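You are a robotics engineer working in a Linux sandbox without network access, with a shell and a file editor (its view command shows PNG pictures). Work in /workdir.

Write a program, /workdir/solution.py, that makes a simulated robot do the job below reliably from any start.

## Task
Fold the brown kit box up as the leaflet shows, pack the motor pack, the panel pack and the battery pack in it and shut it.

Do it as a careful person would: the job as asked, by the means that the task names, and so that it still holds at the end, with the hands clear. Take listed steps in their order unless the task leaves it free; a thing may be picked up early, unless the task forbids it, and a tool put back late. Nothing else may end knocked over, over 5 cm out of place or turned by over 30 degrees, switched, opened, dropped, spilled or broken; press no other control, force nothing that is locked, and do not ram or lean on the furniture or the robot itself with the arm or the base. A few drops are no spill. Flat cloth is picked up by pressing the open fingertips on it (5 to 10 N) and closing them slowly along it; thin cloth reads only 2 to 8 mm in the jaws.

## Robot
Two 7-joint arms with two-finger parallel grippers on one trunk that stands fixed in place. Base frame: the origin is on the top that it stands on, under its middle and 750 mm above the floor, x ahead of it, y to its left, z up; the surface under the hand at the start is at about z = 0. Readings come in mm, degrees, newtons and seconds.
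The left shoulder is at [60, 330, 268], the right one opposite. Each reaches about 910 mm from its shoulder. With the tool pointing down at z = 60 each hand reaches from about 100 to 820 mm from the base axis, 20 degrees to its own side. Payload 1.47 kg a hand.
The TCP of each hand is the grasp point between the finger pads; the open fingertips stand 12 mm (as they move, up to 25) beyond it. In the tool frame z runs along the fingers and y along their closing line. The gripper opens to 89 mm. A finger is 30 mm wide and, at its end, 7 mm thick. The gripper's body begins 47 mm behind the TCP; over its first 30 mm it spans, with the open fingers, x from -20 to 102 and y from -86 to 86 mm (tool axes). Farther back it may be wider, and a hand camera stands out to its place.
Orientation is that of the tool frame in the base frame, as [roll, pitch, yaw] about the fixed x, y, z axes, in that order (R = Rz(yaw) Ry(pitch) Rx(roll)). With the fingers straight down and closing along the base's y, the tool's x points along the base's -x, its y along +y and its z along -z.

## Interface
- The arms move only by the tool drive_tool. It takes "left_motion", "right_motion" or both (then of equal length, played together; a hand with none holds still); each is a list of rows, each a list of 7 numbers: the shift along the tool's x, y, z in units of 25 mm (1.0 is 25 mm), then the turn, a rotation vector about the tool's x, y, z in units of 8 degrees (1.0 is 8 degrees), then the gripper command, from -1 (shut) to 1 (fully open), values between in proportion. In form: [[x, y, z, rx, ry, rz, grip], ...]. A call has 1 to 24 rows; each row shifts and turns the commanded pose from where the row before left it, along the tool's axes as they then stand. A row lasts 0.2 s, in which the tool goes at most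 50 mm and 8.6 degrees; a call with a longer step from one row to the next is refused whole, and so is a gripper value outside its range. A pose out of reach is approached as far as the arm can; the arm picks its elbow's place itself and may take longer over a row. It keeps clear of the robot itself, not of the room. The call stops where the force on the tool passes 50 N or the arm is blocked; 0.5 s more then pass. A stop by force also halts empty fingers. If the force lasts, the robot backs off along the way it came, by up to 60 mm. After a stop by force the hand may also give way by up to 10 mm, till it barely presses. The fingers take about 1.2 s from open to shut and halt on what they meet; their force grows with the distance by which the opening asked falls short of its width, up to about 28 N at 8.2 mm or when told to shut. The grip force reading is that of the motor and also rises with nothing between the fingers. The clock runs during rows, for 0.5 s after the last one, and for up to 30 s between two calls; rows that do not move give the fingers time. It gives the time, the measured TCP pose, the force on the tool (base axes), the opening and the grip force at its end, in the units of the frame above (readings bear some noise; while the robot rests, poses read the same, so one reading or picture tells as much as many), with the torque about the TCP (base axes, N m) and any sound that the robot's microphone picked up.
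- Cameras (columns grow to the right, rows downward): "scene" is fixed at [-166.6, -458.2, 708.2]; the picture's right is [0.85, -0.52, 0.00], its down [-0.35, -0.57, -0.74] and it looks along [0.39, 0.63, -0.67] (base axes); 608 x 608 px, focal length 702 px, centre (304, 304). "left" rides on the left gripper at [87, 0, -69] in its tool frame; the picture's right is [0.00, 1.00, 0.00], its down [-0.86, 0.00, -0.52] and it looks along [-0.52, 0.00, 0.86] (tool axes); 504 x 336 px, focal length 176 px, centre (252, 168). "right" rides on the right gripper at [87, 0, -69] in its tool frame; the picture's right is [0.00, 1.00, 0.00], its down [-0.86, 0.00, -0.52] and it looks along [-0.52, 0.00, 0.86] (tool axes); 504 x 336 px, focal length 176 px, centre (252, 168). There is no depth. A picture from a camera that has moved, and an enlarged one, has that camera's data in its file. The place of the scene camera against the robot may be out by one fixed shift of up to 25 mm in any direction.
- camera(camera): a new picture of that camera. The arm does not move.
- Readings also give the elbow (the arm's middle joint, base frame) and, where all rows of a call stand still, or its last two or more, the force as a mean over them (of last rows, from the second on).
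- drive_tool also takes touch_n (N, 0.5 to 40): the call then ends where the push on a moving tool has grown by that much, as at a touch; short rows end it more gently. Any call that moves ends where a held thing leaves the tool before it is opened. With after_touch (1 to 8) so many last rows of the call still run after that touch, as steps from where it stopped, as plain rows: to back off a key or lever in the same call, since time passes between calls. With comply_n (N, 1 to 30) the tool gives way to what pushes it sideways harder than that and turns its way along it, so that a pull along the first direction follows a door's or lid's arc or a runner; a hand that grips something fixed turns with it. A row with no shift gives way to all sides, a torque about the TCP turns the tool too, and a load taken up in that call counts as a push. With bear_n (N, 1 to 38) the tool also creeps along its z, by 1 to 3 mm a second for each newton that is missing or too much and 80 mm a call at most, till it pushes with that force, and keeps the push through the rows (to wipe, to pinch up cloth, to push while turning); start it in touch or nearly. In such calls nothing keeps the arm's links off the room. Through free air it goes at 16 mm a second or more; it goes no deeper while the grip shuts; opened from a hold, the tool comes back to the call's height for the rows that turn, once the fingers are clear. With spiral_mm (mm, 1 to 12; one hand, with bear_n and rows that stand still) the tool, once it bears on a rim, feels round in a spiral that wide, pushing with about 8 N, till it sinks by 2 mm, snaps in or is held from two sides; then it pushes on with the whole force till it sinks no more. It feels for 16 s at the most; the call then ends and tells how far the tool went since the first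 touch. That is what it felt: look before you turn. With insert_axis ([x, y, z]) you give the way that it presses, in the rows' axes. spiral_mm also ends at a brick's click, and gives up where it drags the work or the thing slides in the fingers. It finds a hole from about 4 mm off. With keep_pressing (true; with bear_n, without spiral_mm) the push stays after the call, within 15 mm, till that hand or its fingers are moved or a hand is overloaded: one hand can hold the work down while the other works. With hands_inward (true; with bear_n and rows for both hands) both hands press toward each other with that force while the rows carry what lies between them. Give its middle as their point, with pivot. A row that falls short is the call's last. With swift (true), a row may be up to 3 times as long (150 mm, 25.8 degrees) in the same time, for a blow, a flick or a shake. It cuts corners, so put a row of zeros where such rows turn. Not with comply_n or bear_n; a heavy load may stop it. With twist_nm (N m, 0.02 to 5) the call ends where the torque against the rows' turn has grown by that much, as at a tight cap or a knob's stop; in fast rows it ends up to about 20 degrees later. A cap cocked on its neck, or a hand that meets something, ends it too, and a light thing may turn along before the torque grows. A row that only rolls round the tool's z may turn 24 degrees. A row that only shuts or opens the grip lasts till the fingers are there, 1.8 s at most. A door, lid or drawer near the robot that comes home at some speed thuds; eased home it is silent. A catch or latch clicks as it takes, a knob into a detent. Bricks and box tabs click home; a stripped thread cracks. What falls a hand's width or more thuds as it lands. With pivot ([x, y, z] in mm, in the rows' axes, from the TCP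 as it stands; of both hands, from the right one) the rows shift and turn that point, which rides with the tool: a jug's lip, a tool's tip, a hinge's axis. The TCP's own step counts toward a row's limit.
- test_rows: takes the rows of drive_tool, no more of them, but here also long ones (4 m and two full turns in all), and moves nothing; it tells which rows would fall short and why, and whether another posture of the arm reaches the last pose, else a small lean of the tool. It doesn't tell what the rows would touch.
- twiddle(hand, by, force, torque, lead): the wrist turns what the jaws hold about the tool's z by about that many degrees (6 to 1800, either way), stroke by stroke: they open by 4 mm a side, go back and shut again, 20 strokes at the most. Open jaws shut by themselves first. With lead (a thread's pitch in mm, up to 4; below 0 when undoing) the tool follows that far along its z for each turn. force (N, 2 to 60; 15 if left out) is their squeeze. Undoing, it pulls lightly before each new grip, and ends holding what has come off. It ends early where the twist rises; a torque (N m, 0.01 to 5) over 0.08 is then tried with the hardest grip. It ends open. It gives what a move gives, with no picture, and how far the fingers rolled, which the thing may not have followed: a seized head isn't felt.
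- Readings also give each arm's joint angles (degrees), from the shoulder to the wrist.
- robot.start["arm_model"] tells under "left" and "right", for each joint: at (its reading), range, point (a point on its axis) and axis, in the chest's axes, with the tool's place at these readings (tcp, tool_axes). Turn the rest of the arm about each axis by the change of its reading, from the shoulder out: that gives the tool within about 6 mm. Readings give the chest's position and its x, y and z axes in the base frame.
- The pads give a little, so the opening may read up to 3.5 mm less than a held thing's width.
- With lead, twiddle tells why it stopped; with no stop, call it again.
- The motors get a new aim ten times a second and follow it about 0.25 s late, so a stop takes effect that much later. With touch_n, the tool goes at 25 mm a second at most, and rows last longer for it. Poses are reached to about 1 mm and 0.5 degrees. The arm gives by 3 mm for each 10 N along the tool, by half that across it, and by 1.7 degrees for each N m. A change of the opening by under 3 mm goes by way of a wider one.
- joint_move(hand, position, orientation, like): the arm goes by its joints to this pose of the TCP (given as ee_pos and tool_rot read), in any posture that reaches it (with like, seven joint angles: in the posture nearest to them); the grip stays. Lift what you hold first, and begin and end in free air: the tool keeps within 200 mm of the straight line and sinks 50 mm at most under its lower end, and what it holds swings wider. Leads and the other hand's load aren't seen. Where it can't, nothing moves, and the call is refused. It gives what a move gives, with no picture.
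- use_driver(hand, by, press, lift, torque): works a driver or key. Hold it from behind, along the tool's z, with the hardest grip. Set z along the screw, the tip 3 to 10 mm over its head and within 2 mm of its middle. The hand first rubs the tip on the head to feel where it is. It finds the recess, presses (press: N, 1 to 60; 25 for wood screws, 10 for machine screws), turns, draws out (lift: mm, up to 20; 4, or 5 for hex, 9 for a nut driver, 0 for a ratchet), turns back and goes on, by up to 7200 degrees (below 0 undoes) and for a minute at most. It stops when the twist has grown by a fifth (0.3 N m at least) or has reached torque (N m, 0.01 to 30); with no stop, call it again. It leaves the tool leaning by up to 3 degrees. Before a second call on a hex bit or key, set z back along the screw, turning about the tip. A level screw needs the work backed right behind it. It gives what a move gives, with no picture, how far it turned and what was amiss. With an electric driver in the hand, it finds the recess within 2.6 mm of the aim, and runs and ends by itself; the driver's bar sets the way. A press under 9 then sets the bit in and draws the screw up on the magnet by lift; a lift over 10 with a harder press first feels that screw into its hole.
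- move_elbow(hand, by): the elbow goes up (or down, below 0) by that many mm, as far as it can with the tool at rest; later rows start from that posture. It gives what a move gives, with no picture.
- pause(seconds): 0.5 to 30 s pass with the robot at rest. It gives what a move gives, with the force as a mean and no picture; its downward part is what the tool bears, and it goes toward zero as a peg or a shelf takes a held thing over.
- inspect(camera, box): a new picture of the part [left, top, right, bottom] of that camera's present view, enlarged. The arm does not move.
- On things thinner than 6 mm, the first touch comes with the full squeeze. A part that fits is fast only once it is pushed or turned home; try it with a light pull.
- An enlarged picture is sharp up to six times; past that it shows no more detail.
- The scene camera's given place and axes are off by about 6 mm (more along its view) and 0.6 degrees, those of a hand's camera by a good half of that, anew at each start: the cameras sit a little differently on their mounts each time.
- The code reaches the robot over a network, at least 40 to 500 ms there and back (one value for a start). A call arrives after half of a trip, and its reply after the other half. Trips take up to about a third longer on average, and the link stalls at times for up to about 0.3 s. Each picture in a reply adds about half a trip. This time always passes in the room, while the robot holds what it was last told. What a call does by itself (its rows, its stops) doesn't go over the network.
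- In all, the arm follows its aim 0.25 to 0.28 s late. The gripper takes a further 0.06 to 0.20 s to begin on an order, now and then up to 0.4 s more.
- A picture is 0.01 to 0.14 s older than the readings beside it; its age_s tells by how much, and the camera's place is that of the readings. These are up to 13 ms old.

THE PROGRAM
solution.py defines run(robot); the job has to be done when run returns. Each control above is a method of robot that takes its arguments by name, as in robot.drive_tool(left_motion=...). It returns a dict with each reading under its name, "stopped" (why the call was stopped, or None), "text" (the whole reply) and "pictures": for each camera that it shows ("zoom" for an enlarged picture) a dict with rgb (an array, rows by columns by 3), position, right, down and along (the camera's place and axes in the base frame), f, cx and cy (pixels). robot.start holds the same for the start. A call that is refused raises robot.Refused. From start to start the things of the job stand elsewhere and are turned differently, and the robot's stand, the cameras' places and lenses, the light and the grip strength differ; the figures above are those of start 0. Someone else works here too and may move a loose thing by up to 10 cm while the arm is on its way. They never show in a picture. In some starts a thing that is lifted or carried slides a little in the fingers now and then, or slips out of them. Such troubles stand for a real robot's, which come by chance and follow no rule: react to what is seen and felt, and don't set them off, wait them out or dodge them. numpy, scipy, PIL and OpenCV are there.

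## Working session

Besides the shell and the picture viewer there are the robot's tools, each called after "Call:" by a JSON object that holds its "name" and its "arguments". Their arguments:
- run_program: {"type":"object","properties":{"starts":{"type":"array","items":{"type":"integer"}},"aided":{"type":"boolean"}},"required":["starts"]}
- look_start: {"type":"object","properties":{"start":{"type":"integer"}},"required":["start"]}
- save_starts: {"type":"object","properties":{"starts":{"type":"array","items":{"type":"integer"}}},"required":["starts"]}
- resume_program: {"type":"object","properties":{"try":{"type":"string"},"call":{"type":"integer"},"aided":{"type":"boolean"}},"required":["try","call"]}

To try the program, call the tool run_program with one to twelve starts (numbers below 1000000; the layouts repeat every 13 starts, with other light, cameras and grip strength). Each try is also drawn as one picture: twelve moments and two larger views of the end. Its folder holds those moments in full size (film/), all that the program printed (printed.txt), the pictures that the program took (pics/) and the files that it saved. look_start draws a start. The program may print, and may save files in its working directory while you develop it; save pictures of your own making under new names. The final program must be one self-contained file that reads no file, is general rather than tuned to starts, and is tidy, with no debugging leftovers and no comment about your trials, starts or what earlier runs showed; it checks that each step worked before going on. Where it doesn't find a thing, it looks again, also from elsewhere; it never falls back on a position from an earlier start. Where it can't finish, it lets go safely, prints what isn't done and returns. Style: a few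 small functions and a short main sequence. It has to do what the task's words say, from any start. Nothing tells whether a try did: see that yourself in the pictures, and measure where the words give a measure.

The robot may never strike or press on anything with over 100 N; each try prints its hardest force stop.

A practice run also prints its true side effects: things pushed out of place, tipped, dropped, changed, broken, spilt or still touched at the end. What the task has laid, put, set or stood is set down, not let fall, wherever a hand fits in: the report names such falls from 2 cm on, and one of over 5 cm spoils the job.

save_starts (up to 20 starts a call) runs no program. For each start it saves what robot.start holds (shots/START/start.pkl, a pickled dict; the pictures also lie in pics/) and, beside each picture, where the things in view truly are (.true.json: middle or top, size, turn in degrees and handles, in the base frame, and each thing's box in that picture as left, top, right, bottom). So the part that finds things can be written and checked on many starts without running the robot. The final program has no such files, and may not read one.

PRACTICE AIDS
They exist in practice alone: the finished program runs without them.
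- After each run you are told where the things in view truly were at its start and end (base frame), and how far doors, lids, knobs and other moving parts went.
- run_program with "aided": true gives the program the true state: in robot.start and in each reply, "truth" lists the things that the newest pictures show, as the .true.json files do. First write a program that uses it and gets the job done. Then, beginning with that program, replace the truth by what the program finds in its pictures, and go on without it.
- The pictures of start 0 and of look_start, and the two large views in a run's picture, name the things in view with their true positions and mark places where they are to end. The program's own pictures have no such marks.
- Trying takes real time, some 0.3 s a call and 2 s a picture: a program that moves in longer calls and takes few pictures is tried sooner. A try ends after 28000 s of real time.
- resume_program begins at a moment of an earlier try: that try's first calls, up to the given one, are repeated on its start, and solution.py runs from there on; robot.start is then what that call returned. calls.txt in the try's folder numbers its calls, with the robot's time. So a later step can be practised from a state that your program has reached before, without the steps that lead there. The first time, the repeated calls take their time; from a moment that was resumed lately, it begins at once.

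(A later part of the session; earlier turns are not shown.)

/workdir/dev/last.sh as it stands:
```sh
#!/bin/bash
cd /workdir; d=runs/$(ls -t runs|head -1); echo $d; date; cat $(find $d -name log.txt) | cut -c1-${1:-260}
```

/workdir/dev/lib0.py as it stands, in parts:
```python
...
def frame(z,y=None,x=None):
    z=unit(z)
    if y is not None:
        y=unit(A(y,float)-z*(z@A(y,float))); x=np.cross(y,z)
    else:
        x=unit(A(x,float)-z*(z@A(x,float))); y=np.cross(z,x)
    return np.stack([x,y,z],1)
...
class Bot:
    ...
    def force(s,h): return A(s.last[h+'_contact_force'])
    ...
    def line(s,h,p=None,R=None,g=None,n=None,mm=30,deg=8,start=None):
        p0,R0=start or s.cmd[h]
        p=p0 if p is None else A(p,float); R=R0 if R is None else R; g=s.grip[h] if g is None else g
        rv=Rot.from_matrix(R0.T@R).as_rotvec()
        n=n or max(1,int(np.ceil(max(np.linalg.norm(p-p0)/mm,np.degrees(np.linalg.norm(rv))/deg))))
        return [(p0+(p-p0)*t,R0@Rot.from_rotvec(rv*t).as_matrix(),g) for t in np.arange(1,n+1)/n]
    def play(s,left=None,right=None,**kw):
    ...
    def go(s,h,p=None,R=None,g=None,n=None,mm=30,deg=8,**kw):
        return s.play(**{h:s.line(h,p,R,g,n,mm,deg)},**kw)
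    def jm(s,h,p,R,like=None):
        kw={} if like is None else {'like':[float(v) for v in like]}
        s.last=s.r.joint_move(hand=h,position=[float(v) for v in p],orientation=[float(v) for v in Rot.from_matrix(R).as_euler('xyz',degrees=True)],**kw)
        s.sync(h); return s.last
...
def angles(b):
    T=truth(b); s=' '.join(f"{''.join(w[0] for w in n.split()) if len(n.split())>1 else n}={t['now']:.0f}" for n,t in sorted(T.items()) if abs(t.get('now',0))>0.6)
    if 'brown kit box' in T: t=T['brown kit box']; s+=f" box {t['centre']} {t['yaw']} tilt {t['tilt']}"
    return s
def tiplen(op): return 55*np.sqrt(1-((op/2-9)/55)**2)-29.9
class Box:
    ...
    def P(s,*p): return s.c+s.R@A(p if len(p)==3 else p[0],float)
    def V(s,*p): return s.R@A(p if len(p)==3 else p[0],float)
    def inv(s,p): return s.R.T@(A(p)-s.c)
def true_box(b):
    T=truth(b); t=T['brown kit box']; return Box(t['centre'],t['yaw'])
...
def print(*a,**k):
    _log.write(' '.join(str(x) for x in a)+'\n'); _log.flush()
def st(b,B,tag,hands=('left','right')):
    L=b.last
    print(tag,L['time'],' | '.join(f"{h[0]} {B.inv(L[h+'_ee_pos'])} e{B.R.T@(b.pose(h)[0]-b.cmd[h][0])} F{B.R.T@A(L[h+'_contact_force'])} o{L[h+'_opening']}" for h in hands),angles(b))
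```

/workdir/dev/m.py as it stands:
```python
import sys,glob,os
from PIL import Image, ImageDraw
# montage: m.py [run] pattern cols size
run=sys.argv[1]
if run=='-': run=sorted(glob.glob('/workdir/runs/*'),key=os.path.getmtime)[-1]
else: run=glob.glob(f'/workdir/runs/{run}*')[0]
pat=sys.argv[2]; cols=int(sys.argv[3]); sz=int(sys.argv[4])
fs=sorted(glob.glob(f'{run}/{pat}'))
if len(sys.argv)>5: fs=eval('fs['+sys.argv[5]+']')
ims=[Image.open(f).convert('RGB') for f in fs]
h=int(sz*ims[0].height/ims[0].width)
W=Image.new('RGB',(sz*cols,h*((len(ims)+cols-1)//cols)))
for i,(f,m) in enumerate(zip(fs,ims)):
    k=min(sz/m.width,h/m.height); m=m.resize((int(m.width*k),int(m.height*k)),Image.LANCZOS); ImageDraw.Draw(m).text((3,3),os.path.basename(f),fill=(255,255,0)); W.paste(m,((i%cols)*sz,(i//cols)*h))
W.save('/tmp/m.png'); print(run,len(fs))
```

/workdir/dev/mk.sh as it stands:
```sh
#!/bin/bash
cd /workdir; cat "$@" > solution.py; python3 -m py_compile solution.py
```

Call:
{"name": "run_program", "arguments": {"starts": [6], "aided": true}}

```text
start 6: the program crashed; ended at 4 s after 3 calls; force stops 0; side effects: none; picture: runs/006_start6/film.png
truly, at the start (base frame, mm): brown kit box middle [120.0, 182.0, 2.0], turned 175.0 degrees; motor pack middle [173.0, 520.0, 22.0], turned 51.0 degrees; brown kit box inside top [120.0, 181.0, 3.0], turned 175.0 degrees; panel pack middle [117.0, 574.0, 17.0], turned 42.0 degrees; battery pack middle [62.0, 629.0, 18.0], turned 54.0 degrees; pack board middle [117.0, 574.0, 4.0], turned 46.0 degrees; yellow t-shirt middle [149.0, 973.0, 36.0]; blue tray middle [55.0, 985.0, 20.0], turned 90.0 degrees; brown kit box left back ear middle [233.0, 78.0, 2.0], turned to 0.0 degrees (shut 90.0, open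 0.0); brown kit box left lid wing middle [215.0, -15.0, 2.0], turned to 0.0 degrees (shut 90.0, open 0.0); brown kit box left side middle [241.0, 172.0, 2.0], turned to 0.0 degrees (shut 90.0, open 0.0)
truly, at the end (base frame, mm): brown kit box middle [120.0, 182.0, 2.0], turned 175.0 degrees; motor pack middle [173.0, 520.0, 22.0], turned 51.0 degrees; brown kit box inside top [120.0, 181.0, 3.0], turned 175.0 degrees; panel pack middle [117.0, 574.0, 17.0], turned 42.0 degrees; battery pack middle [62.0, 629.0, 18.0], turned 54.0 degrees; brown kit box left side middle [241.0, 172.0, 2.0], turned to 0.0 degrees (shut 90.0, open 0.0); brown kit box left front ear middle [248.0, 270.0, 2.0], turned to -0.0 degrees (shut 90.0, open 0.0); brown kit box left back ear middle [233.0, 78.0, 2.0], turned to 0.0 degrees (shut 90.0, open 0.0); brown kit box front wall middle [128.0, 278.0, 2.0], turned to -0.0 degrees (shut 90.0, open 0.0); brown kit box wall top middle [130.0, 305.0, 2.0], turned to -0.0 degrees (shut 90.0, open 0.0); brown kit box back wall middle [112.0, 87.0, 2.0], turned to -0.0 degrees (shut 90.0, open 0.0); brown kit box inner wall middle [132.0, 332.0, 2.0], turned to 0.0 degrees (shut 90.0, open 0.0); brown kit box left lid wing middle [215.0, -15.0, 2.0], turned to 0.0 degrees (shut 90.0, open 0.0); brown kit box right side middle [0.0, 192.0, 2.0], turned to 0.0 degrees (shut 90.0, open 0.0); brown kit box lid middle [105.0, -3.0, 2.0], turned to 0.0 degrees (shut 90.0, open 0.0); brown kit box right front ear middle [8.0, 289.0, 2.0], turned to -0.0 degrees (shut 90.0, open 0.0)
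truly, parts that move: brown kit box left back ear turns from 90 (shut) to 0 (open) degrees: 0 at the start, 0 to 0 on the way, 0 at the end; brown kit box left lid wing turns from 90 (shut) to 0 (open) degrees: 0 at the start, 0 to 0 on the way, 0 at the end; brown kit box left side turns from 90 (shut) to 0 (open) degrees: 0 at the start, 0 to 0 on the way, 0 at the end; brown kit box left front ear turns from 90 (shut) to 0 (open) degrees: -0 at the start, -0 to -0 on the way, -0 at the end; brown kit box front wall turns from 90 (shut) to 0 (open) degrees: -0 at the start, -0 to -0 on the way, -0 at the end; brown kit box wall top turns from 90 (shut) to 0 (open) degrees: -0 at the start, -0 to -0 on the way, -0 at the end; brown kit box back wall turns from 90 (shut) to 0 (open) degrees: -0 at the start, -0 to -0 on the way, -0 at the end; brown kit box inner wall turns from 90 (shut) to 0 (open) degrees: 0 at the start, 0 to 0 on the way, 0 at the end
Traceback (most recent call last):
  File "solution.py", line 93, in run
    r=b.jm(h,p,R); print(r[h+'_joint angles'])
  File "solution.py", line 52, in jm
    s.last=s.r.joint_move(hand=h,position=[float(v) for v in p],orientation=[float(v) for v in Rot.from_matrix(R).as_euler('xyz',degrees=True)],**kw)
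           ~~~~~~~~~~~~~~^^^^^^^^^^^^^^^^^^^^^^^^^^^^^^^^^^^^^^^^^^^^^^^^^^^^^^^^^^^^^^^^^^^^^^^^^^^^^^^^^^^^^^^^^^^^^^^^^^^^^^^^^^^^^^^^^^^^^^^^^^^^
Refused: it found no way there; nothing moved
```

```bash
cd /workdir; dev/last.sh; python3 dev/m.py - 'pics/*zoom.png' 3 450
```

```text
runs/006_start6
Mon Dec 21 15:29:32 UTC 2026
[-24.9, -77.4, 50.9, 160.4, 48.1, 93.2, 75.2]Traceback (most recent call last):
  File "/workdir/dev/m.py", line 11, in <module>
    h=int(sz*ims[0].height/ims[0].width)
             ~~~^^^
IndexError: list index out of range
```

View /tmp/m.png

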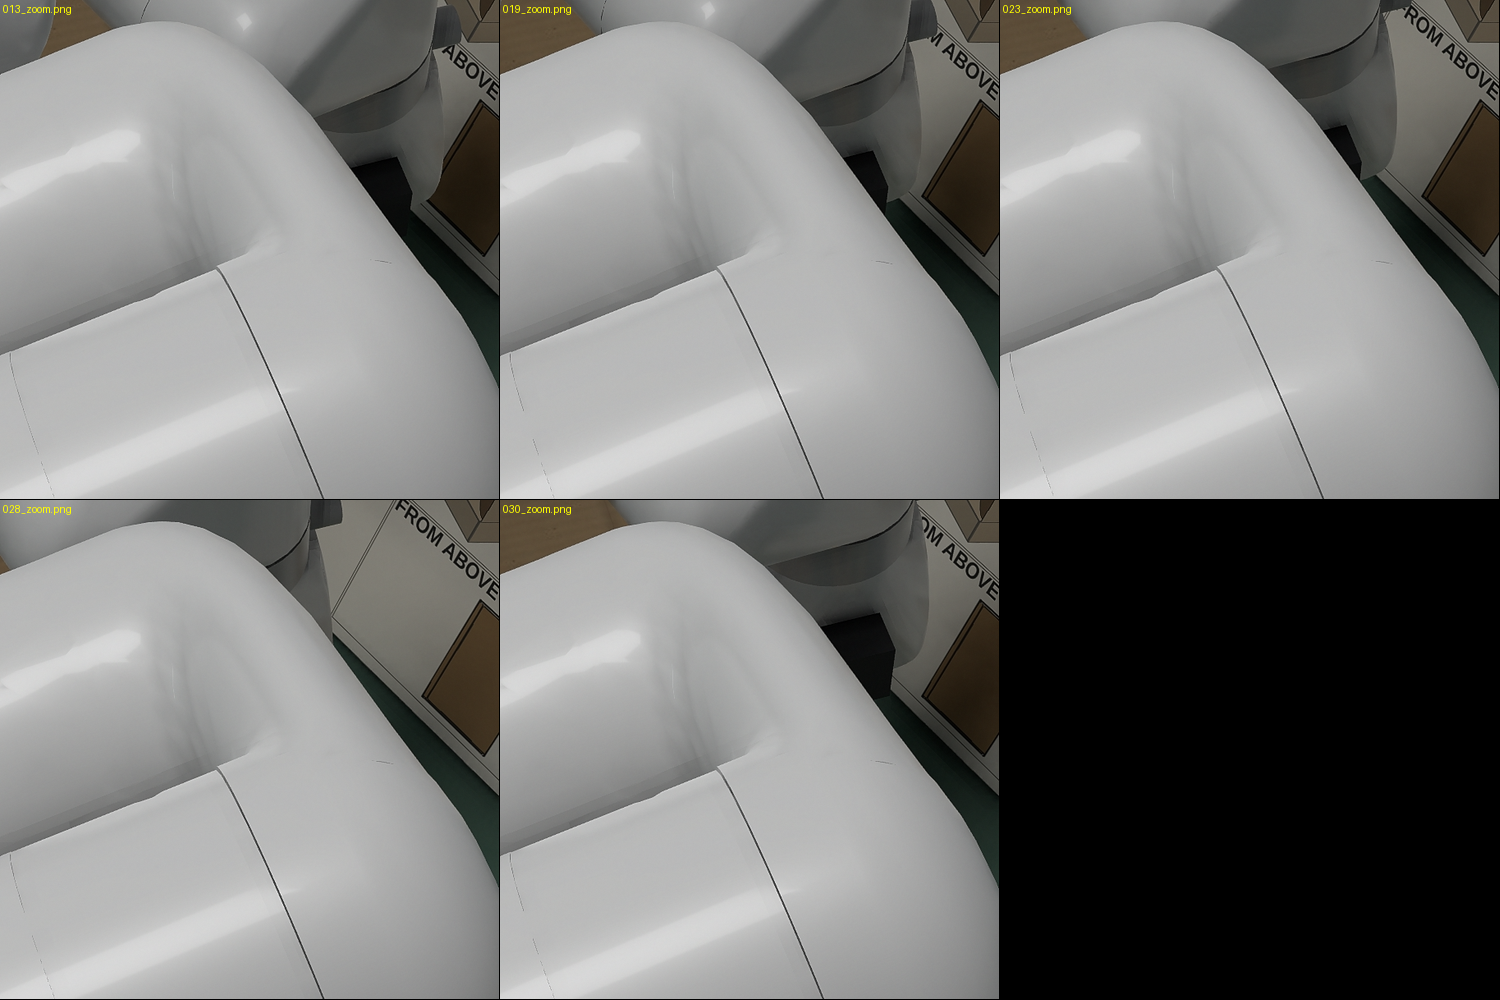

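```bash
cd /workdir; cat > dev/e2.py <<'EOF'
def run(robot):
    b=Bot(robot); b.scene=robot.start['pictures']['scene']
    B=true_box(b); TL=tiplen(0)
    Rr=frame(B.V(0.15,0.35,-1),x=B.V(0,-1,0)); Rl=frame(B.V(-0.07,0,-1),x=B.V(0,1,0))
    b.play(left=b.line('left',g=1,n=1),right=b.line('right',g=-1,n=1))
    hold=B.P(-40,-40,3)-Rr[:,2]*TL
    def at(x,z,R,op=89):  # TCP for outer pad tip at (x,z)
        s=np.sign(R[:,1]@B.V(1,0,0))
        return B.P(x,0,z)-R[:,2]*tiplen(op)-R[:,1]*s*op/2
    for h,p,R in (('left',at(153,150,Rl),Rl),('right',hold+[0,0,100],Rr)):
        r=b.jm(h,p,R); print(r[h+'_joint angles'])
    b.go('right',hold+[0,0,6]); st(b,B,'above')
    b.go('right',n=3,bear_n=15,keep_pressing=True); st(b,B,'press'); print(b.last['text'].split('\n')[-1])
    b.go('left',at(151,8,Rl),Rl); st(b,B,'l above')
    b.go('left',at(151,-4,Rl),mm=2,touch_n=2); st(b,B,'l touch')
    p0=b.cmd['left'][0]; print(B.inv(p0-at(0,0,Rl)+B.P(0,0,0)))
    b.last=robot.camera(camera='left')
    for i in range(1,12):
        b.go('left',p0-B.V(i,0,0),n=1); st(b,B,'slide',['left'])
        if b.force('left')@B.V(1,0,0)>6: break
    p0=b.cmd['left'][0]
    for th in (3,6,10,20,30,45,60,75,90):
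        t=np.radians(th); r=48.5
        b.go('left',p0-B.V(48.5-r*np.cos(t),0,-r*np.sin(min(t,0.7))),n=3); st(b,B,str(th),['left'])
        if th in (10,45,90): b.last=robot.camera(camera='right')
    b.go('left',p0+B.V(-10,0,33)); st(b,B,'back')
    b.last=robot.pause(seconds=5); print(angles(b))
EOF
dev/mk.sh dev/lib0.py dev/e2.py
```

```text
(no output)
```

Call:
{"name": "run_program", "arguments": {"starts": [3], "aided": true}}

```text
start 3: the program ran to its end; ended at 44 s after 33 calls; force stops 0; side effects: kit box is still touched; picture: runs/007_start3/film.png
truly, at the start (base frame, mm): brown kit box middle [174.0, 145.0, 2.0], turned -12.0 degrees; motor pack middle [197.0, -169.0, 22.0], turned -63.0 degrees; brown kit box inside top [174.0, 147.0, 3.0], turned -12.0 degrees; panel pack middle [270.0, -140.0, 17.0], turned -72.0 degrees; battery pack middle [342.0, -111.0, 18.0], turned -60.0 degrees; box leaflet middle [473.0, 211.0, 133.0], turned -81.0 degrees; brown kit box right back ear middle [312.0, 213.0, 2.0], turned to 0.0 degrees (shut 90.0, open 0.0); brown kit box right side middle [292.0, 120.0, 2.0], turned to 0.0 degrees (shut 90.0, open 0.0); brown kit box right lid wing middle [321.0, 307.0, 2.0], turned to 0.0 degrees (shut 90.0, open 0.0); pack board middle [270.0, -140.0, 4.0], turned -68.0 degrees; brown kit box right front ear middle [272.0, 25.0, 2.0], turned to -0.0 degrees (shut 90.0, open 0.0); brown kit box back wall middle [194.0, 239.0, 2.0], turned to -0.0 degrees (shut 90.0, open 0.0); brown kit box lid middle [213.0, 327.0, 2.0], turned to 0.0 degrees (shut 90.0, open 0.0); brown kit box lid flap middle [231.0, 411.0, 2.0], turned to 0.0 degrees (shut 90.0, open 0.0); brown kit box front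 wall middle [154.0, 52.0, 2.0], turned to -0.0 degrees (shut 90.0, open 0.0); brown kit box wall top middle [148.0, 25.0, 2.0], turned to -0.0 degrees (shut 90.0, open 0.0)
truly, at the end (base frame, mm): brown kit box middle [173.0, 149.0, 2.0], turned -12.0 degrees; motor pack middle [197.0, -169.0, 22.0], turned -63.0 degrees; brown kit box inside top [174.0, 151.0, 3.0], turned -12.0 degrees; panel pack middle [270.0, -140.0, 17.0], turned -72.0 degrees; battery pack middle [342.0, -111.0, 18.0], turned -60.0 degrees; brown kit box right side middle [292.0, 125.0, 2.0], turned to 0.0 degrees (shut 90.0, open 0.0); brown kit box front wall middle [154.0, 56.0, 2.0], turned to 0.0 degrees (shut 90.0, open 0.0); brown kit box wall top middle [148.0, 29.0, 2.0], turned to -0.0 degrees (shut 90.0, open 0.0); brown kit box left side middle [55.0, 174.0, 2.0], turned to 0.0 degrees (shut 90.0, open 0.0); brown kit box left front ear middle [36.0, 79.0, 2.0], turned to 0.0 degrees (shut 90.0, open 0.0); brown kit box right front ear middle [272.0, 29.0, 2.0], turned to 0.0 degrees (shut 90.0, open 0.0); brown kit box inner wall middle [143.0, 3.0, 2.0], turned to -0.0 degrees (shut 90.0, open 0.0); brown kit box right back ear middle [311.0, 218.0, 2.0], turned to 0.0 degrees (shut 90.0, open 0.0); brown kit box back wall middle [193.0, 243.0, 2.0], turned to 0.0 degrees (shut 90.0, open 0.0); brown kit box left back ear middle [75.0, 267.0, 2.0], turned to 0.0 degrees (shut 90.0, open 0.0); brown kit box right lid wing middle [320.0, 312.0, 2.0], turned to 0.0 degrees (shut 90.0, open 0.0)
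truly, parts that move: brown kit box right back ear turns from 90 (shut) to 0 (open) degrees: 0 at the start, 0 to 0 on the way, 0 at the end; brown kit box right side turns from 90 (shut) to 0 (open) degrees: 0 at the start, 0 to 10.5 on the way, 0 at the end; brown kit box right lid wing turns from 90 (shut) to 0 (open) degrees: 0 at the start, 0 to 0 on the way, 0 at the end; brown kit box right front ear turns from 90 (shut) to 0 (open) degrees: -0 at the start, -0 to -0 on the way, 0 at the end; brown kit box back wall turns from 90 (shut) to 0 (open) degrees: -0 at the start, -0 to -0 on the way, 0 at the end; brown kit box lid turns from 90 (shut) to 0 (open) degrees: 0 at the start, 0 to 0 on the way, -0 at the end; brown kit box lid flap turns from 90 (shut) to 0 (open) degrees: 0 at the start, 0 to 0 on the way, 0 at the end; brown kit box front wall turns from 90 (shut) to 0 (open) degrees: -0 at the start, -0 to -0 on the way, 0 at the end
```

```bash
cd /workdir; dev/last.sh
```

```text
runs/007_start3
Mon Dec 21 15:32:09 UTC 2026
[-27.3, -55.1, 60.0, 147.8, 46.8, 78.8, 79.6]
[122.0, -5.9, -39.2, 146.5, -35.3, 23.4, -146.4]
above 11.5 l [109.5   0.2 165.5] e[ 0.1 -0.3  0.4] F[-0.3 -0.3 -0.1] o89.1 | r [-44.7 -50.1  33. ] e[-1.2 -2.1  1.2] F[0.7 0.2 0.7] o0.1  box [174.0, 145.0, 2.0] -12.0 tilt 0
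press 12.7 l [109.5   0.2 165.5] e[ 0.1 -0.3  0.4] F[0. 0. 0.] o89.1 | r [-44.2 -45.9  30.2] e[0. 0. 0.] F[-0.3 -3.4 13.7] o0.1  box [175.0, 147.0, 2.0] -12.0 tilt 0
chest axes: [[1.0, 0.0, 0.0001], [0.0, 1.0, 0.0], [-0.0001, 0.0, 1.0]]
l above 14.4 l [107.3  -0.1  23.9] e[-0.2 -0.1  0.7] F[-0.2  1.  -0.2] o89.1 | r [-44.2 -45.8  30.3] e[-0.   0.1  0.1] F[-0.4 -5.2 13.6] o0.1  box [175.0, 147.0, 2.0] -12.0 tilt 0
  stopped: stopped in row 6 (left hand): the force on the tool changed by as much as was asked; the commanded pose now lies on the row's line, as far along as the tool got
l touch 16.3 l [108.6  -0.2  15.8] e[0. 0. 0.] F[-1.  -0.3  1.1] o89.1 | r [-44.1 -45.8  30.3] e[0.1 0.1 0.1] F[-0.3 -4.2 13.2] o0.1  box [175.0, 148.0, 2.0] -12.0 tilt 0
[152.2  -0.2   0.6]
slide 17.2 l [107.3  -0.1  15.7] e[-0.4  0.1 -0.1] F[ 0.8 -1.3  0.8] o89.1  box [175.0, 148.0, 2.0] -12.0 tilt 0
slide 18.1 l [106.1   0.3  15.7] e[-0.6  0.5 -0.1] F[-0.9  0.3  0.7] o89.1  box [175.0, 148.0, 2.0] -12.0 tilt 0
slide 18.9 l [105.7  -0.7  15.8] e[ 0.  -0.5  0. ] F[ 0.6 -0.1  0.8] o89.1  box [175.0, 148.0, 2.0] -12.0 tilt 0
slide 19.7 l [105.   -0.4  15.4] e[ 0.4 -0.2 -0.4] F[-0.1  0.1  0. ] o89.1  box [175.0, 148.0, 2.0] -12.0 tilt 0
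slide 20.5 l [103.9  -0.2  15.9] e[0.3 0.  0.1] F[0.3 0.6 0.4] o89.1  box [175.0, 148.0, 2.0] -12.0 tilt 0
slide 21.3 l [102.7  -0.9  15.5] e[ 0.1 -0.6 -0.3] F[0.4 0.2 0.4] o89.1  box [175.0, 148.0, 2.0] -12.0 tilt 0
slide 22.1 l [101.7  -0.5  15.8] e[ 0.1 -0.2  0. ] F[-0.6 -0.1  0.6] o89.1  box [175.0, 148.0, 2.0] -12.0 tilt 0
slide 22.9 l [100.8  -0.9  15.8] e[ 0.2 -0.6  0. ] F[ 1.3  1.3 -0.7] o89.1  box [175.0, 148.0, 2.0] -12.0 tilt 0
slide 23.9 l [100.3  -0.7  16.3] e[ 0.7 -0.4  0.5] F[ 4.5 -0.1 -0.8] o89.1 rs=1 box [174.0, 148.0, 2.0] -12.0 tilt 0
slide 24.7 l [100.   -0.5  16.6] e[ 1.4 -0.3  0.8] F[ 5.4  0.7 -1.1] o89.1 rs=2 box [174.0, 148.0, 2.0] -12.0 tilt 0
slide 25.5 l [99.5 -0.2 16.5] e[1.9 0.  0.7] F[6.6 1.5 0.1] o89.1 rs=2 box [174.0, 148.0, 2.0] -12.0 tilt 0
3 26.7 l [99.4  0.1 17.7] e[ 1.8  0.3 -0.6] F[ 6.3  2.1 -1.2] o89.1 rs=3 box [174.0, 149.0, 2.0] -12.0 tilt 0
6 27.9 l [98.8  0.2 20.5] e[ 1.5  0.4 -0.4] F[ 7.2  2.8 -1.6] o89.1 rs=6 box [174.0, 149.0, 2.0] -12.0 tilt 0
10 29.1 l [98.   0.8 24.3] e[1.1 1.  0.1] F[ 5.5  1.3 -1.8] o89.1 rs=10 box [173.0, 149.0, 2.0] -12.0 tilt 0
20 30.5 l [94.5 -0.6 32.4] e[-0.2 -0.3  0. ] F[-0.4 -0.1 -0.2] o89.1  box [173.0, 149.0, 2.0] -12.0 tilt 0
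30 31.7 l [90.4 -0.7 40.5] e[-0.7 -0.5  0.5] F[ 0.  -0.5 -0.3] o89.1  box [173.0, 149.0, 2.0] -12.0 tilt 0
45 33.0 l [83.  -0.4 47.2] e[-0.4 -0.1  0.2] F[-0.1 -0.2 -0.2] o89.1  box [173.0, 149.0, 2.0] -12.0 tilt 0
60 34.3 l [72.6 -1.  47.2] e[-0.8 -0.8  0.2] F[0.2 0.  0. ] o89.1  box [173.0, 149.0, 2.0] -12.0 tilt 0
75 35.9 l [61.5 -0.6 46.6] e[-0.2 -0.4 -0.4] F[ 0.1 -0.8 -0.4] o89.1  box [173.0, 149.0, 2.0] -12.0 tilt 0
90 37.1 l [48.9 -0.8 46.7] e[-0.2 -0.6 -0.3] F[-0.7  0.4  0.6] o89.1  box [173.0, 149.0, 2.0] -12.0 tilt 0
back 38.4 l [86.2 -1.3 49.2] e[-1.5 -1.1  0.4] F[-0.4  0.1 -0.4] o89.1 | r [-45.5 -44.4  30.2] e[-1.2  1.5  0. ] F[-1.6 -2.8 14. ] o0.1  box [173.0, 149.0, 2.0] -12.0 tilt 0
 box [173.0, 149.0, 2.0] -12.0 tilt 0
```

```bash
cd /workdir; cat > dev/e2.py <<'EOF'
def run(robot):
    b=Bot(robot); b.scene=robot.start['pictures']['scene']
    B=true_box(b); TL=tiplen(0)
    Rr=frame(B.V(0.15,0.35,-1),x=B.V(0,-1,0)); Rl=frame(B.V(-0.06,0,-1),x=B.V(0,1,0))
    b.play(left=b.line('left',g=1,n=1),right=b.line('right',g=-1,n=1))
    hold=B.P(-40,-40,3)-Rr[:,2]*TL
    def at(x,z,R,op=89):  # TCP for outer pad tip at (x,z)
        s=np.sign(R[:,1]@B.V(1,0,0))
        return B.P(x,0,z)-R[:,2]*tiplen(op)-R[:,1]*s*op/2
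    for h,p,R in (('left',at(153,150,Rl),Rl),('right',hold+[0,0,100],Rr)):
        r=b.jm(h,p,R)
    b.go('right',hold+[0,0,6])
    b.go('right',hold-[0,0,8],n=5); st(b,B,'press')
    b.go('left',at(149,8,Rl),Rl)
    b.go('left',at(149,-0.5,Rl),n=3); st(b,B,'l touch')
    p0=b.cmd['left'][0]
    for i in range(2,14):
        b.go('left',p0-B.V(i,0,0),n=1); 
        if b.force('left')@B.V(1,0,0)>10: break
    st(b,B,'slide')
    p0=b.cmd['left'][0]
    for th in (5,10,13,16,20,25,30,35,40,45,60,75,90):
        t=np.radians(th); r=48.5
        b.go('left',p0-B.V(48.5-r*np.cos(t),0,-r*np.sin(min(t,0.8))),n=2); st(b,B,str(th),['left'])
        if th in (10,45,90): b.last=robot.camera(camera='right')
    b.go('left',p0+B.V(-10,0,33)); st(b,B,'back')
    b.last=robot.pause(seconds=5); print(angles(b))
EOF
dev/mk.sh dev/lib0.py dev/e2.py
```

```text
(no output)
```

Call:
{"name": "run_program", "arguments": {"starts": [3], "aided": true}}

```text
start 3: the program ran to its end; ended at 46 s after 35 calls; force stops 0; side effects: kit box is still touched; picture: runs/008_start3/film.png
truly, at the start (base frame, mm): brown kit box middle [174.0, 145.0, 2.0], turned -12.0 degrees; motor pack middle [197.0, -169.0, 22.0], turned -63.0 degrees; brown kit box inside top [174.0, 147.0, 3.0], turned -12.0 degrees; panel pack middle [270.0, -140.0, 17.0], turned -72.0 degrees; battery pack middle [342.0, -111.0, 18.0], turned -60.0 degrees; box leaflet middle [473.0, 211.0, 133.0], turned -81.0 degrees; brown kit box right back ear middle [312.0, 213.0, 2.0], turned to 0.0 degrees (shut 90.0, open 0.0); brown kit box right side middle [292.0, 120.0, 2.0], turned to 0.0 degrees (shut 90.0, open 0.0); brown kit box right lid wing middle [321.0, 307.0, 2.0], turned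 to 0.0 degrees (shut 90.0, open 0.0); pack board middle [270.0, -140.0, 4.0], turned -68.0 degrees; brown kit box right front ear middle [272.0, 25.0, 2.0], turned to -0.0 degrees (shut 90.0, open 0.0); brown kit box back wall middle [194.0, 239.0, 2.0], turned to -0.0 degrees (shut 90.0, open 0.0); brown kit box lid middle [213.0, 327.0, 2.0], turned to 0.0 degrees (shut 90.0, open 0.0); brown kit box lid flap middle [231.0, 411.0, 2.0], turned to 0.0 degrees (shut 90.0, open 0.0); brown kit box front wall middle [154.0, 52.0, 2.0], turned to -0.0 degrees (shut 90.0, open 0.0); brown kit box wall top middle [148.0, 25.0, 2.0], turned to -0.0 degrees (shut 90.0, open 0.0)
truly, at the end (base frame, mm): brown kit box middle [173.0, 150.0, 2.0], turned -12.0 degrees; motor pack middle [197.0, -169.0, 22.0], turned -63.0 degrees; brown kit box inside top [173.0, 151.0, 3.0], turned -12.0 degrees; panel pack middle [270.0, -140.0, 17.0], turned -72.0 degrees; battery pack middle [342.0, -111.0, 18.0], turned -60.0 degrees; brown kit box right side middle [281.0, 126.0, 21.0], turned to 52.0 degrees (shut 90.0, open 0.0); brown kit box front wall middle [152.0, 56.0, 2.0], turned to 0.1 degrees (shut 90.0, open 0.0); brown kit box wall top middle [147.0, 29.0, 2.0], turned to -0.0 degrees (shut 90.0, open 0.0); brown kit box left front ear middle [34.0, 80.0, 2.0], turned to 0.0 degrees (shut 90.0, open 0.0); brown kit box left side middle [55.0, 175.0, 2.0], turned to 0.0 degrees (shut 90.0, open 0.0); brown kit box right front ear middle [261.0, 31.0, 20.0], turned to 0.0 degrees (shut 90.0, open 0.0); brown kit box right back ear middle [301.0, 220.0, 20.0], turned to 0.0 degrees (shut 90.0, open 0.0); brown kit box inner wall middle [141.0, 3.0, 2.0], turned to -0.0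 degrees (shut 90.0, open 0.0); brown kit box back wall middle [193.0, 243.0, 2.0], turned to 0.0 degrees (shut 90.0, open 0.0); brown kit box left back ear middle [75.0, 268.0, 2.0], turned to 0.0 degrees (shut 90.0, open 0.0); brown kit box right lid wing middle [320.0, 312.0, 2.0], turned to 0.0 degrees (shut 90.0, open 0.0)
truly, parts that move: brown kit box right back ear turns from 90 (shut) to 0 (open) degrees: 0 at the start, 0 to 0 on the way, 0 at the end; brown kit box right side turns from 90 (shut) to 0 (open) degrees: 0 at the start, 0 to 108.7 on the way, 52 at the end; brown kit box right lid wing turns from 90 (shut) to 0 (open) degrees: 0 at the start, 0 to 0 on the way, 0 at the end; brown kit box right front ear turns from 90 (shut) to 0 (open) degrees: -0 at the start, -0 to -0 on the way, 0 at the end; brown kit box back wall turns from 90 (shut) to 0 (open) degrees: -0 at the start, -0 to -0 on the way, 0 at the end; brown kit box lid turns from 90 (shut) to 0 (open) degrees: 0 at the start, 0 to 0 on the way, -0 at the end; brown kit box lid flap turns from 90 (shut) to 0 (open) degrees: 0 at the start, 0 to 0 on the way, 0 at the end; brown kit box front wall turns from 90 (shut) to 0 (open) degrees: -0 at the start, -0 to 0.1 on the way, 0.1 at the end
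```

```bash
cd /workdir; dev/last.sh;  python3 dev/m.py - 'pics/0[1-9]*right.png' 3 504
```

```text
runs/008_start3
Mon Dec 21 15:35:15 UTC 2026
press 13.3 l [109.    0.3 165. ] e[ 0.1 -0.1 -0.2] F[-0.5 -0.6  0. ] o89.1 | r [-44.9 -47.7  29.8] e[-1.5  0.3 12. ] F[  0.9 -10.4  26.4] o0.1  box [174.0, 147.0, 2.0] -12.0 tilt 0
l touch 16.2 l [106.5   0.1  15. ] e[1.2 0.1 0.7] F[-0.7  1.   2. ] o89.2 | r [-44.8 -47.5  29.8] e[-1.4  0.5 12. ] F[  1.  -10.7  26.2] o0.1  box [174.0, 147.0, 2.0] -12.0 tilt 0
slide 24.3 l [98.7  0.4 15.5] e[4.4 0.4 1.2] F[11.1  3.9  0.9] o89.3 | r [-45.9 -46.1  30. ] e[-2.5  1.9 12.2] F[-1.5 -8.1 27.6] o0.1 rs=1 box [173.0, 149.0, 2.0] -12.0 tilt 0
5 25.4 l [98.1  0.6 18.4] e[ 4.   0.6 -0.1] F[ 9.9  2.4 -0.5] o89.3 rs=4 box [173.0, 149.0, 2.0] -12.0 tilt 0
10 26.4 l [97.6  1.1 22.6] e[ 4.   1.1 -0.1] F[ 9.3  3.4 -1.2] o89.3 rs=9 box [173.0, 149.0, 2.0] -12.0 tilt 0
13 27.6 l [96.8  1.  25.5] e[3.7 1.  0.3] F[ 8.6  2.1 -1.6] o89.3 rs=13 box [173.0, 149.0, 2.0] -12.0 tilt 0
16 28.6 l [96.   1.  27.9] e[3.6 1.  0.3] F[ 9.7  3.9 -1. ] o89.3 rs=16 box [173.0, 149.0, 2.0] -12.0 tilt 0
20 29.6 l [94.7  1.  30.9] e[3.3 1.  0.1] F[11.4  4.9 -0.3] o89.3 rs=20 box [173.0, 149.0, 2.0] -12.0 tilt 0
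25 30.6 l [93.1  0.9 34.7] e[ 3.3  0.9 -0. ] F[10.2  4.  -0.1] o89.3 rs=25 box [173.0, 149.0, 2.0] -12.0 tilt 0
30 31.6 l [91.2  1.3 38.6] e[3.4 1.3 0.1] F[8.6 2.2 0.5] o89.3 rs=30 box [173.0, 149.0, 2.0] -12.0 tilt 0
35 32.6 l [88.7  0.8 42.8] e[3.1 0.8 0.7] F[8.6 2.1 2.2] o89.3 rs=36 box [173.0, 149.0, 2.0] -12.0 tilt 0
40 33.6 l [85.9  0.2 45.9] e[3.  0.2 0.5] F[8.  2.7 1.8] o89.3 rs=40 box [173.0, 149.0, 2.0] -12.0 tilt 0
45 34.6 l [83.   0.2 49.5] e[2.9 0.2 1. ] F[7.4 2.  1.5] o89.3 rs=45 box [172.0, 149.0, 2.0] -12.0 tilt 0
60 36.1 l [76.8 -0.2 52.8] e[ 6.8 -0.2  3.8] F[10.   3.9  9.4] o89.3 rs=53 box [172.0, 149.0, 2.0] -12.0 tilt 0
75 37.4 l [68.4 -0.6 56.9] e[10.1 -0.6  7.9] F[13.1  9.7 18.7] o89.3 rs=65 box [172.0, 150.0, 2.0] -12.0 tilt 0
90 38.7 l [46.9 -0.9 50. ] e[ 1.1 -0.9  1. ] F[ 1.  -0.3  6.8] o89.3 rs=109 box [172.0, 150.0, 2.0] -12.0 tilt 0
back 39.9 l [85.2 -1.2 45.7] e[ 0.9 -1.2 -1.6] F[ 0.1 -0.7  0.2] o89.0 | r [-46.9 -45.5  30.3] e[-3.4  2.4 12.5] F[-2.3 -7.2 26.8] o0.1 rs=52 box [172.0, 150.0, 2.0] -12.0 tilt 0
rs=52 box [173.0, 150.0, 2.0] -12.0 tilt 0
/workdir/runs/008_start3 3
```

```bash
cd /workdir; tail -4 runs/008_start3/calls.txt; cat > dev/e2.py <<'EOF'
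def run(robot):
    b=Bot(robot)
    B=true_box(b); TL=tiplen(0)
    b.cmd['right']=(b.cmd['right'][0],b.cmd['right'][1])
    st(b,B,'start')
    Rl=frame(B.V(-0.35,0,-1),x=B.V(0,1,0))
    def at(th,r=38,off=0):  # closed fingers, lowest inner corner on the outer face of the wall
        t=np.radians(th); q=B.P(96.3+r*np.cos(t)+(1.5+off)*np.sin(t),0,1.5+r*np.sin(t)-(1.5+off)*np.cos(t))
        s=np.sign(Rl[:,1]@B.V(1,0,0))
        return q-Rl[:,2]*TL+Rl[:,1]*s*6
    b.go('left',b.cmd['left'][0]+[0,0,40])
    b.go('left',at(50,r=70),Rl,g=-1); b.go('left',n=4)
    b.go('left',at(35,r=60)); b.go('left',at(35))
    for top,wait in ((110,0),(110,10),(130,0),(150,0),(150,10),(165,0),(175,0)):
        path=[(at(t),Rl,-1) for t in np.r_[np.arange(60,top,10),top]]
        b.play(left=path); st(b,B,f'top {top}',['left'])
        if wait: b.last=robot.pause(seconds=wait); st(b,B,'waited',['left'])
        if top==150 and wait==0: b.last=robot.camera(camera='right')
        for t in (top-20,top-40):
            b.play(left=[(at(t+10),Rl,-1),(at(t),Rl,-1)]+[(at(t),Rl,-1)]*3); st(b,B,f'  back {t}',['left'])
        b.play(left=[(at(t),Rl,-1) for t in np.r_[np.arange(top-50,45,-10),45]]); print('  free',angles(b))
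        b.last=robot.pause(seconds=3); print('  3s',angles(b))
    b.last=robot.pause(seconds=25); print(angles(b))
EOF
dev/mk.sh dev/lib0.py dev/e2.py
```

```text
32 38.7 s drive_tool
33 38.8 s camera
34 39.9 s drive_tool
35 45.5 s pause
```

Call:
{"name": "resume_program", "arguments": {"try": "008_start3", "call": 34, "aided": true}}

```text
start 3: the program ran to its end; ended at 170 s after 44 calls; force stops 0; side effects: kit box is still touched; picture: runs/009_start3/film.png
truly, at the start (base frame, mm): brown kit box middle [174.0, 145.0, 2.0], turned -12.0 degrees; motor pack middle [197.0, -169.0, 22.0], turned -63.0 degrees; brown kit box inside top [174.0, 147.0, 3.0], turned -12.0 degrees; panel pack middle [270.0, -140.0, 17.0], turned -72.0 degrees; battery pack middle [342.0, -111.0, 18.0], turned -60.0 degrees; box leaflet middle [473.0, 211.0, 133.0], turned -81.0 degrees; brown kit box right back ear middle [312.0, 213.0, 2.0], turned to 0.0 degrees (shut 90.0, open 0.0); brown kit box right side middle [292.0, 120.0, 2.0], turned to 0.0 degrees (shut 90.0, open 0.0); brown kit box right lid wing middle [321.0, 307.0, 2.0], turned to 0.0 degrees (shut 90.0, open 0.0); pack board middle [270.0, -140.0, 4.0], turned -68.0 degrees; brown kit box right front ear middle [272.0, 25.0, 2.0], turned to -0.0 degrees (shut 90.0, open 0.0); brown kit box back wall middle [194.0, 239.0, 2.0], turned to -0.0 degrees (shut 90.0, open 0.0); brown kit box lid middle [213.0, 327.0, 2.0], turned to 0.0 degrees (shut 90.0, open 0.0); brown kit box lid flap middle [231.0, 411.0, 2.0], turned to 0.0 degrees (shut 90.0, open 0.0); brown kit box front wall middle [154.0, 52.0, 2.0], turned to -0.0 degrees (shut 90.0, open 0.0); brown kit box wall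 top middle [148.0, 25.0, 2.0], turned to -0.0 degrees (shut 90.0, open 0.0)
truly, at the end (base frame, mm): brown kit box middle [173.0, 151.0, 2.0], turned -12.0 degrees; motor pack middle [197.0, -169.0, 22.0], turned -63.0 degrees; brown kit box inside top [173.0, 153.0, 3.0], turned -12.0 degrees; panel pack middle [270.0, -140.0, 17.0], turned -72.0 degrees; battery pack middle [342.0, -111.0, 18.0], turned -60.0 degrees; brown kit box right side middle [271.0, 131.0, 25.0], turned to 81.8 degrees (shut 90.0, open 0.0); brown kit box front wall middle [153.0, 57.0, 2.0], turned to 0.1 degrees (shut 90.0, open 0.0); brown kit box wall top middle [148.0, 31.0, 2.0], turned to -0.0 degrees (shut 90.0, open 0.0); brown kit box left front ear middle [35.0, 80.0, 2.0], turned to 0.1 degrees (shut 90.0, open 0.0); brown kit box left side middle [55.0, 176.0, 2.0], turned to 0.1 degrees (shut 90.0, open 0.0); brown kit box right front ear middle [268.0, 37.0, 23.0], turned to -34.1 degrees (shut 90.0, open 0.0); brown kit box right back ear middle [304.0, 216.0, 23.0], turned to -34.3 degrees (shut 90.0, open 0.0); brown kit box inner wall middle [142.0, 4.0, 2.0], turned to -0.0 degrees (shut 90.0, open 0.0); brown kit box back wall middle [193.0, 245.0, 2.0], turned to 0.0 degrees (shut 90.0, open 0.0); brown kit box left back ear middle [75.0, 269.0, 2.0], turned to 0.1 degrees (shut 90.0, open 0.0); box leaflet middle [473.0, 211.0, 133.0], turned -81.0 degrees
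truly, parts that move: brown kit box right back ear turns from 90 (shut) to 0 (open) degrees: 0 at the start, -50.7 to 0 on the way, -34.3 at the end; brown kit box right side turns from 90 (shut) to 0 (open) degrees: 0 at the start, 0 to 153.5 on the way, 81.8 at the end; brown kit box right lid wing turns from 90 (shut) to 0 (open) degrees: 0 at the start, 0 to 0 on the way, -0 at the end; brown kit box right front ear turns from 90 (shut) to 0 (open) degrees: -0 at the start, -50.8 to -0 on the way, -34.1 at the end; brown kit box back wall turns from 90 (shut) to 0 (open) degrees: -0 at the start, -0 to 0.1 on the way, 0 at the end; brown kit box lid turns from 90 (shut) to 0 (open) degrees: 0 at the start, 0 to 0 on the way, -0 at the end; brown kit box lid flap turns from 90 (shut) to 0 (open) degrees: 0 at the start, 0 to 0 on the way, 0 at the end; brown kit box front wall turns from 90 (shut) to 0 (open) degrees: -0 at the start, -0 to 0.1 on the way, 0.1 at the end
```

```bash
cd /workdir; dev/last.sh | sed 's/ box.*//'; ls runs/$(ls -t runs|head -1)/pics
```

```text
runs/009_start3
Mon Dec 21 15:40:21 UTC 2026
start 39.6 l [87.9 -3.9 45.5] e[0. 0. 0.] F[-0.1  1.   0. ] o89.1 | r [-44.9 -49.1  30.3] e[0. 0. 0.] F[-1.9 -6.5 25.8] o0.1 rs=51
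top 110 47.1 l [98.7 -0.2 60.2] e[ 0.3 -0.2  1.5] F[2.8 0.2 1.2] o0.0 rs=108
  back 90 48.7 l [111.5  -0.3  61.6] e[-0.  -0.3  1.1] F[2.2 1.4 2.7] o0.0 rs=91
  back 70 50.3 l [125.5   0.4  59.6] e[1.  0.4 1.9] F[1.7 0.2 4.2] o0.0 rs=72
  free rs=50
  3s rs=50
top 110 56.9 l [98.8 -0.7 59.8] e[ 0.4 -0.7  1.1] F[ 2.3 -1.3  0.5] o0.0 rs=108
waited 67.5 l [98.8 -0.4 59.8] e[ 0.4 -0.4  1.1] F[1.9 0.  1.4] o0.0 rs=108
  back 90 69.2 l [111.6   0.1  61.6] e[0.1 0.1 1.1] F[1.6 1.7 0.7] o0.0 rs=92
  back 70 70.8 l [125.    0.1  60.3] e[0.6 0.1 2.6] F[0.1 0.2 0.7] o0.0 rs=72
  free rs=51
  3s rs=51
top 130 77.9 l [87.2  0.  53.7] e[0.5 0.  1.1] F[ 1.6 -1.   3.1] o0.0 rs=128
  back 110 79.5 l [99.3  0.7 59.8] e[0.9 0.7 1.1] F[1.2 0.1 0.3] o0.0 rs=108
  back 90 81.2 l [112.    0.6  62. ] e[0.5 0.6 1.5] F[0.9 0.4 1.3] o0.0 rs=90
  free rs=52
  3s rs=51
top 150 89.0 l [81.5  0.  48. ] e[3.6 0.  5.2] F[5.3 0.7 9.4] o0.0 rbe=-6 rfe=-6 rs=138
  back 130 90.8 l [87.7 -0.2 54.6] e[ 0.9 -0.2  2. ] F[ 0.5 -0.1  3. ] o0.0 rbe=-1 rfe=-1 rs=126
  back 110 92.4 l [98.8 -0.1 60.8] e[ 0.3 -0.1  2.1] F[1.2 0.6 0.2] o0.0 rbe=-1 rfe=-1 rs=108
  free rbe=-1 rfe=-1 rs=53
  3s rbe=-1 rfe=-1 rs=53
top 150 100.6 l [81.6 -0.4 47.7] e[ 3.7 -0.4  4.9] F[ 4.  -2.2  8.7] o0.0 rbe=-7 rfe=-7 rs=139
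waited 111.2 l [81.1 -0.1 46.7] e[ 3.3 -0.1  3.9] F[ 2.7 -0.8  6.5] o0.0 rbe=-13 rfe=-13 rs=141
  back 130 112.8 l [86.8  0.3 54.1] e[0.1 0.3 1.5] F[1.2 0.2 0.9] o0.0 rbe=-1 rfe=-1 rs=128
  back 110 114.5 l [98.8 -0.7 60.8] e[ 0.4 -0.7  2.1] F[ 1.   1.  -0.1] o0.0 rbe=-1 rfe=-1 rs=108
  free rbe=-1 rfe=-1 rs=53
  3s rbe=-1 rfe=-1 rs=53
top 165 123.2 l [80.1 -0.7 42.5] e[ 6.4 -0.7  8.7] F[ 4.4  3.9 25.7] o0.0 rbe=-24 rfe=-24 rs=146
  back 145 124.8 l [79.8  0.1 47.1] e[0.1 0.1 1.6] F[ 2.5 -1.2  2.3] o0.0 rbe=-19 rfe=-19 rs=142
  back 125 126.5 l [88.5 -0.1 56.2] e[-1.  -0.1  1.7] F[0.7 1.2 0.8] o0.0 rbe=-11 rfe=-11 rs=124
  free rbe=-11 rfe=-11 rs=85
  3s rbe=-11 rfe=-11 rs=85
top 175 135.5 l [79.5 -1.6 38.3] e[ 7.2 -1.6 11. ] F[ 2.5  5.1 33. ] o0.0 rbe=-49 rfe=-49 rs=154
  back 155 137.1 l [77.4 -0.9 42. ] e[ 1.2 -0.9  2.1] F[ 2.5 -1.4  3.1] o0.0 rbe=-51 rfe=-51 rs=151
  back 135 138.7 l [85.   0.4 51.9] e[0.8 0.4 1.5] F[ 1.3 -0.3  1. ] o0.0 rbe=-34 rfe=-34 rs=132
  free rbe=-34 rfe=-34 rs=82
  3s rbe=-34 rfe=-34 rs=82
rbe=-34 rfe=-34 rs=82
072_right.json
072_right.png
```

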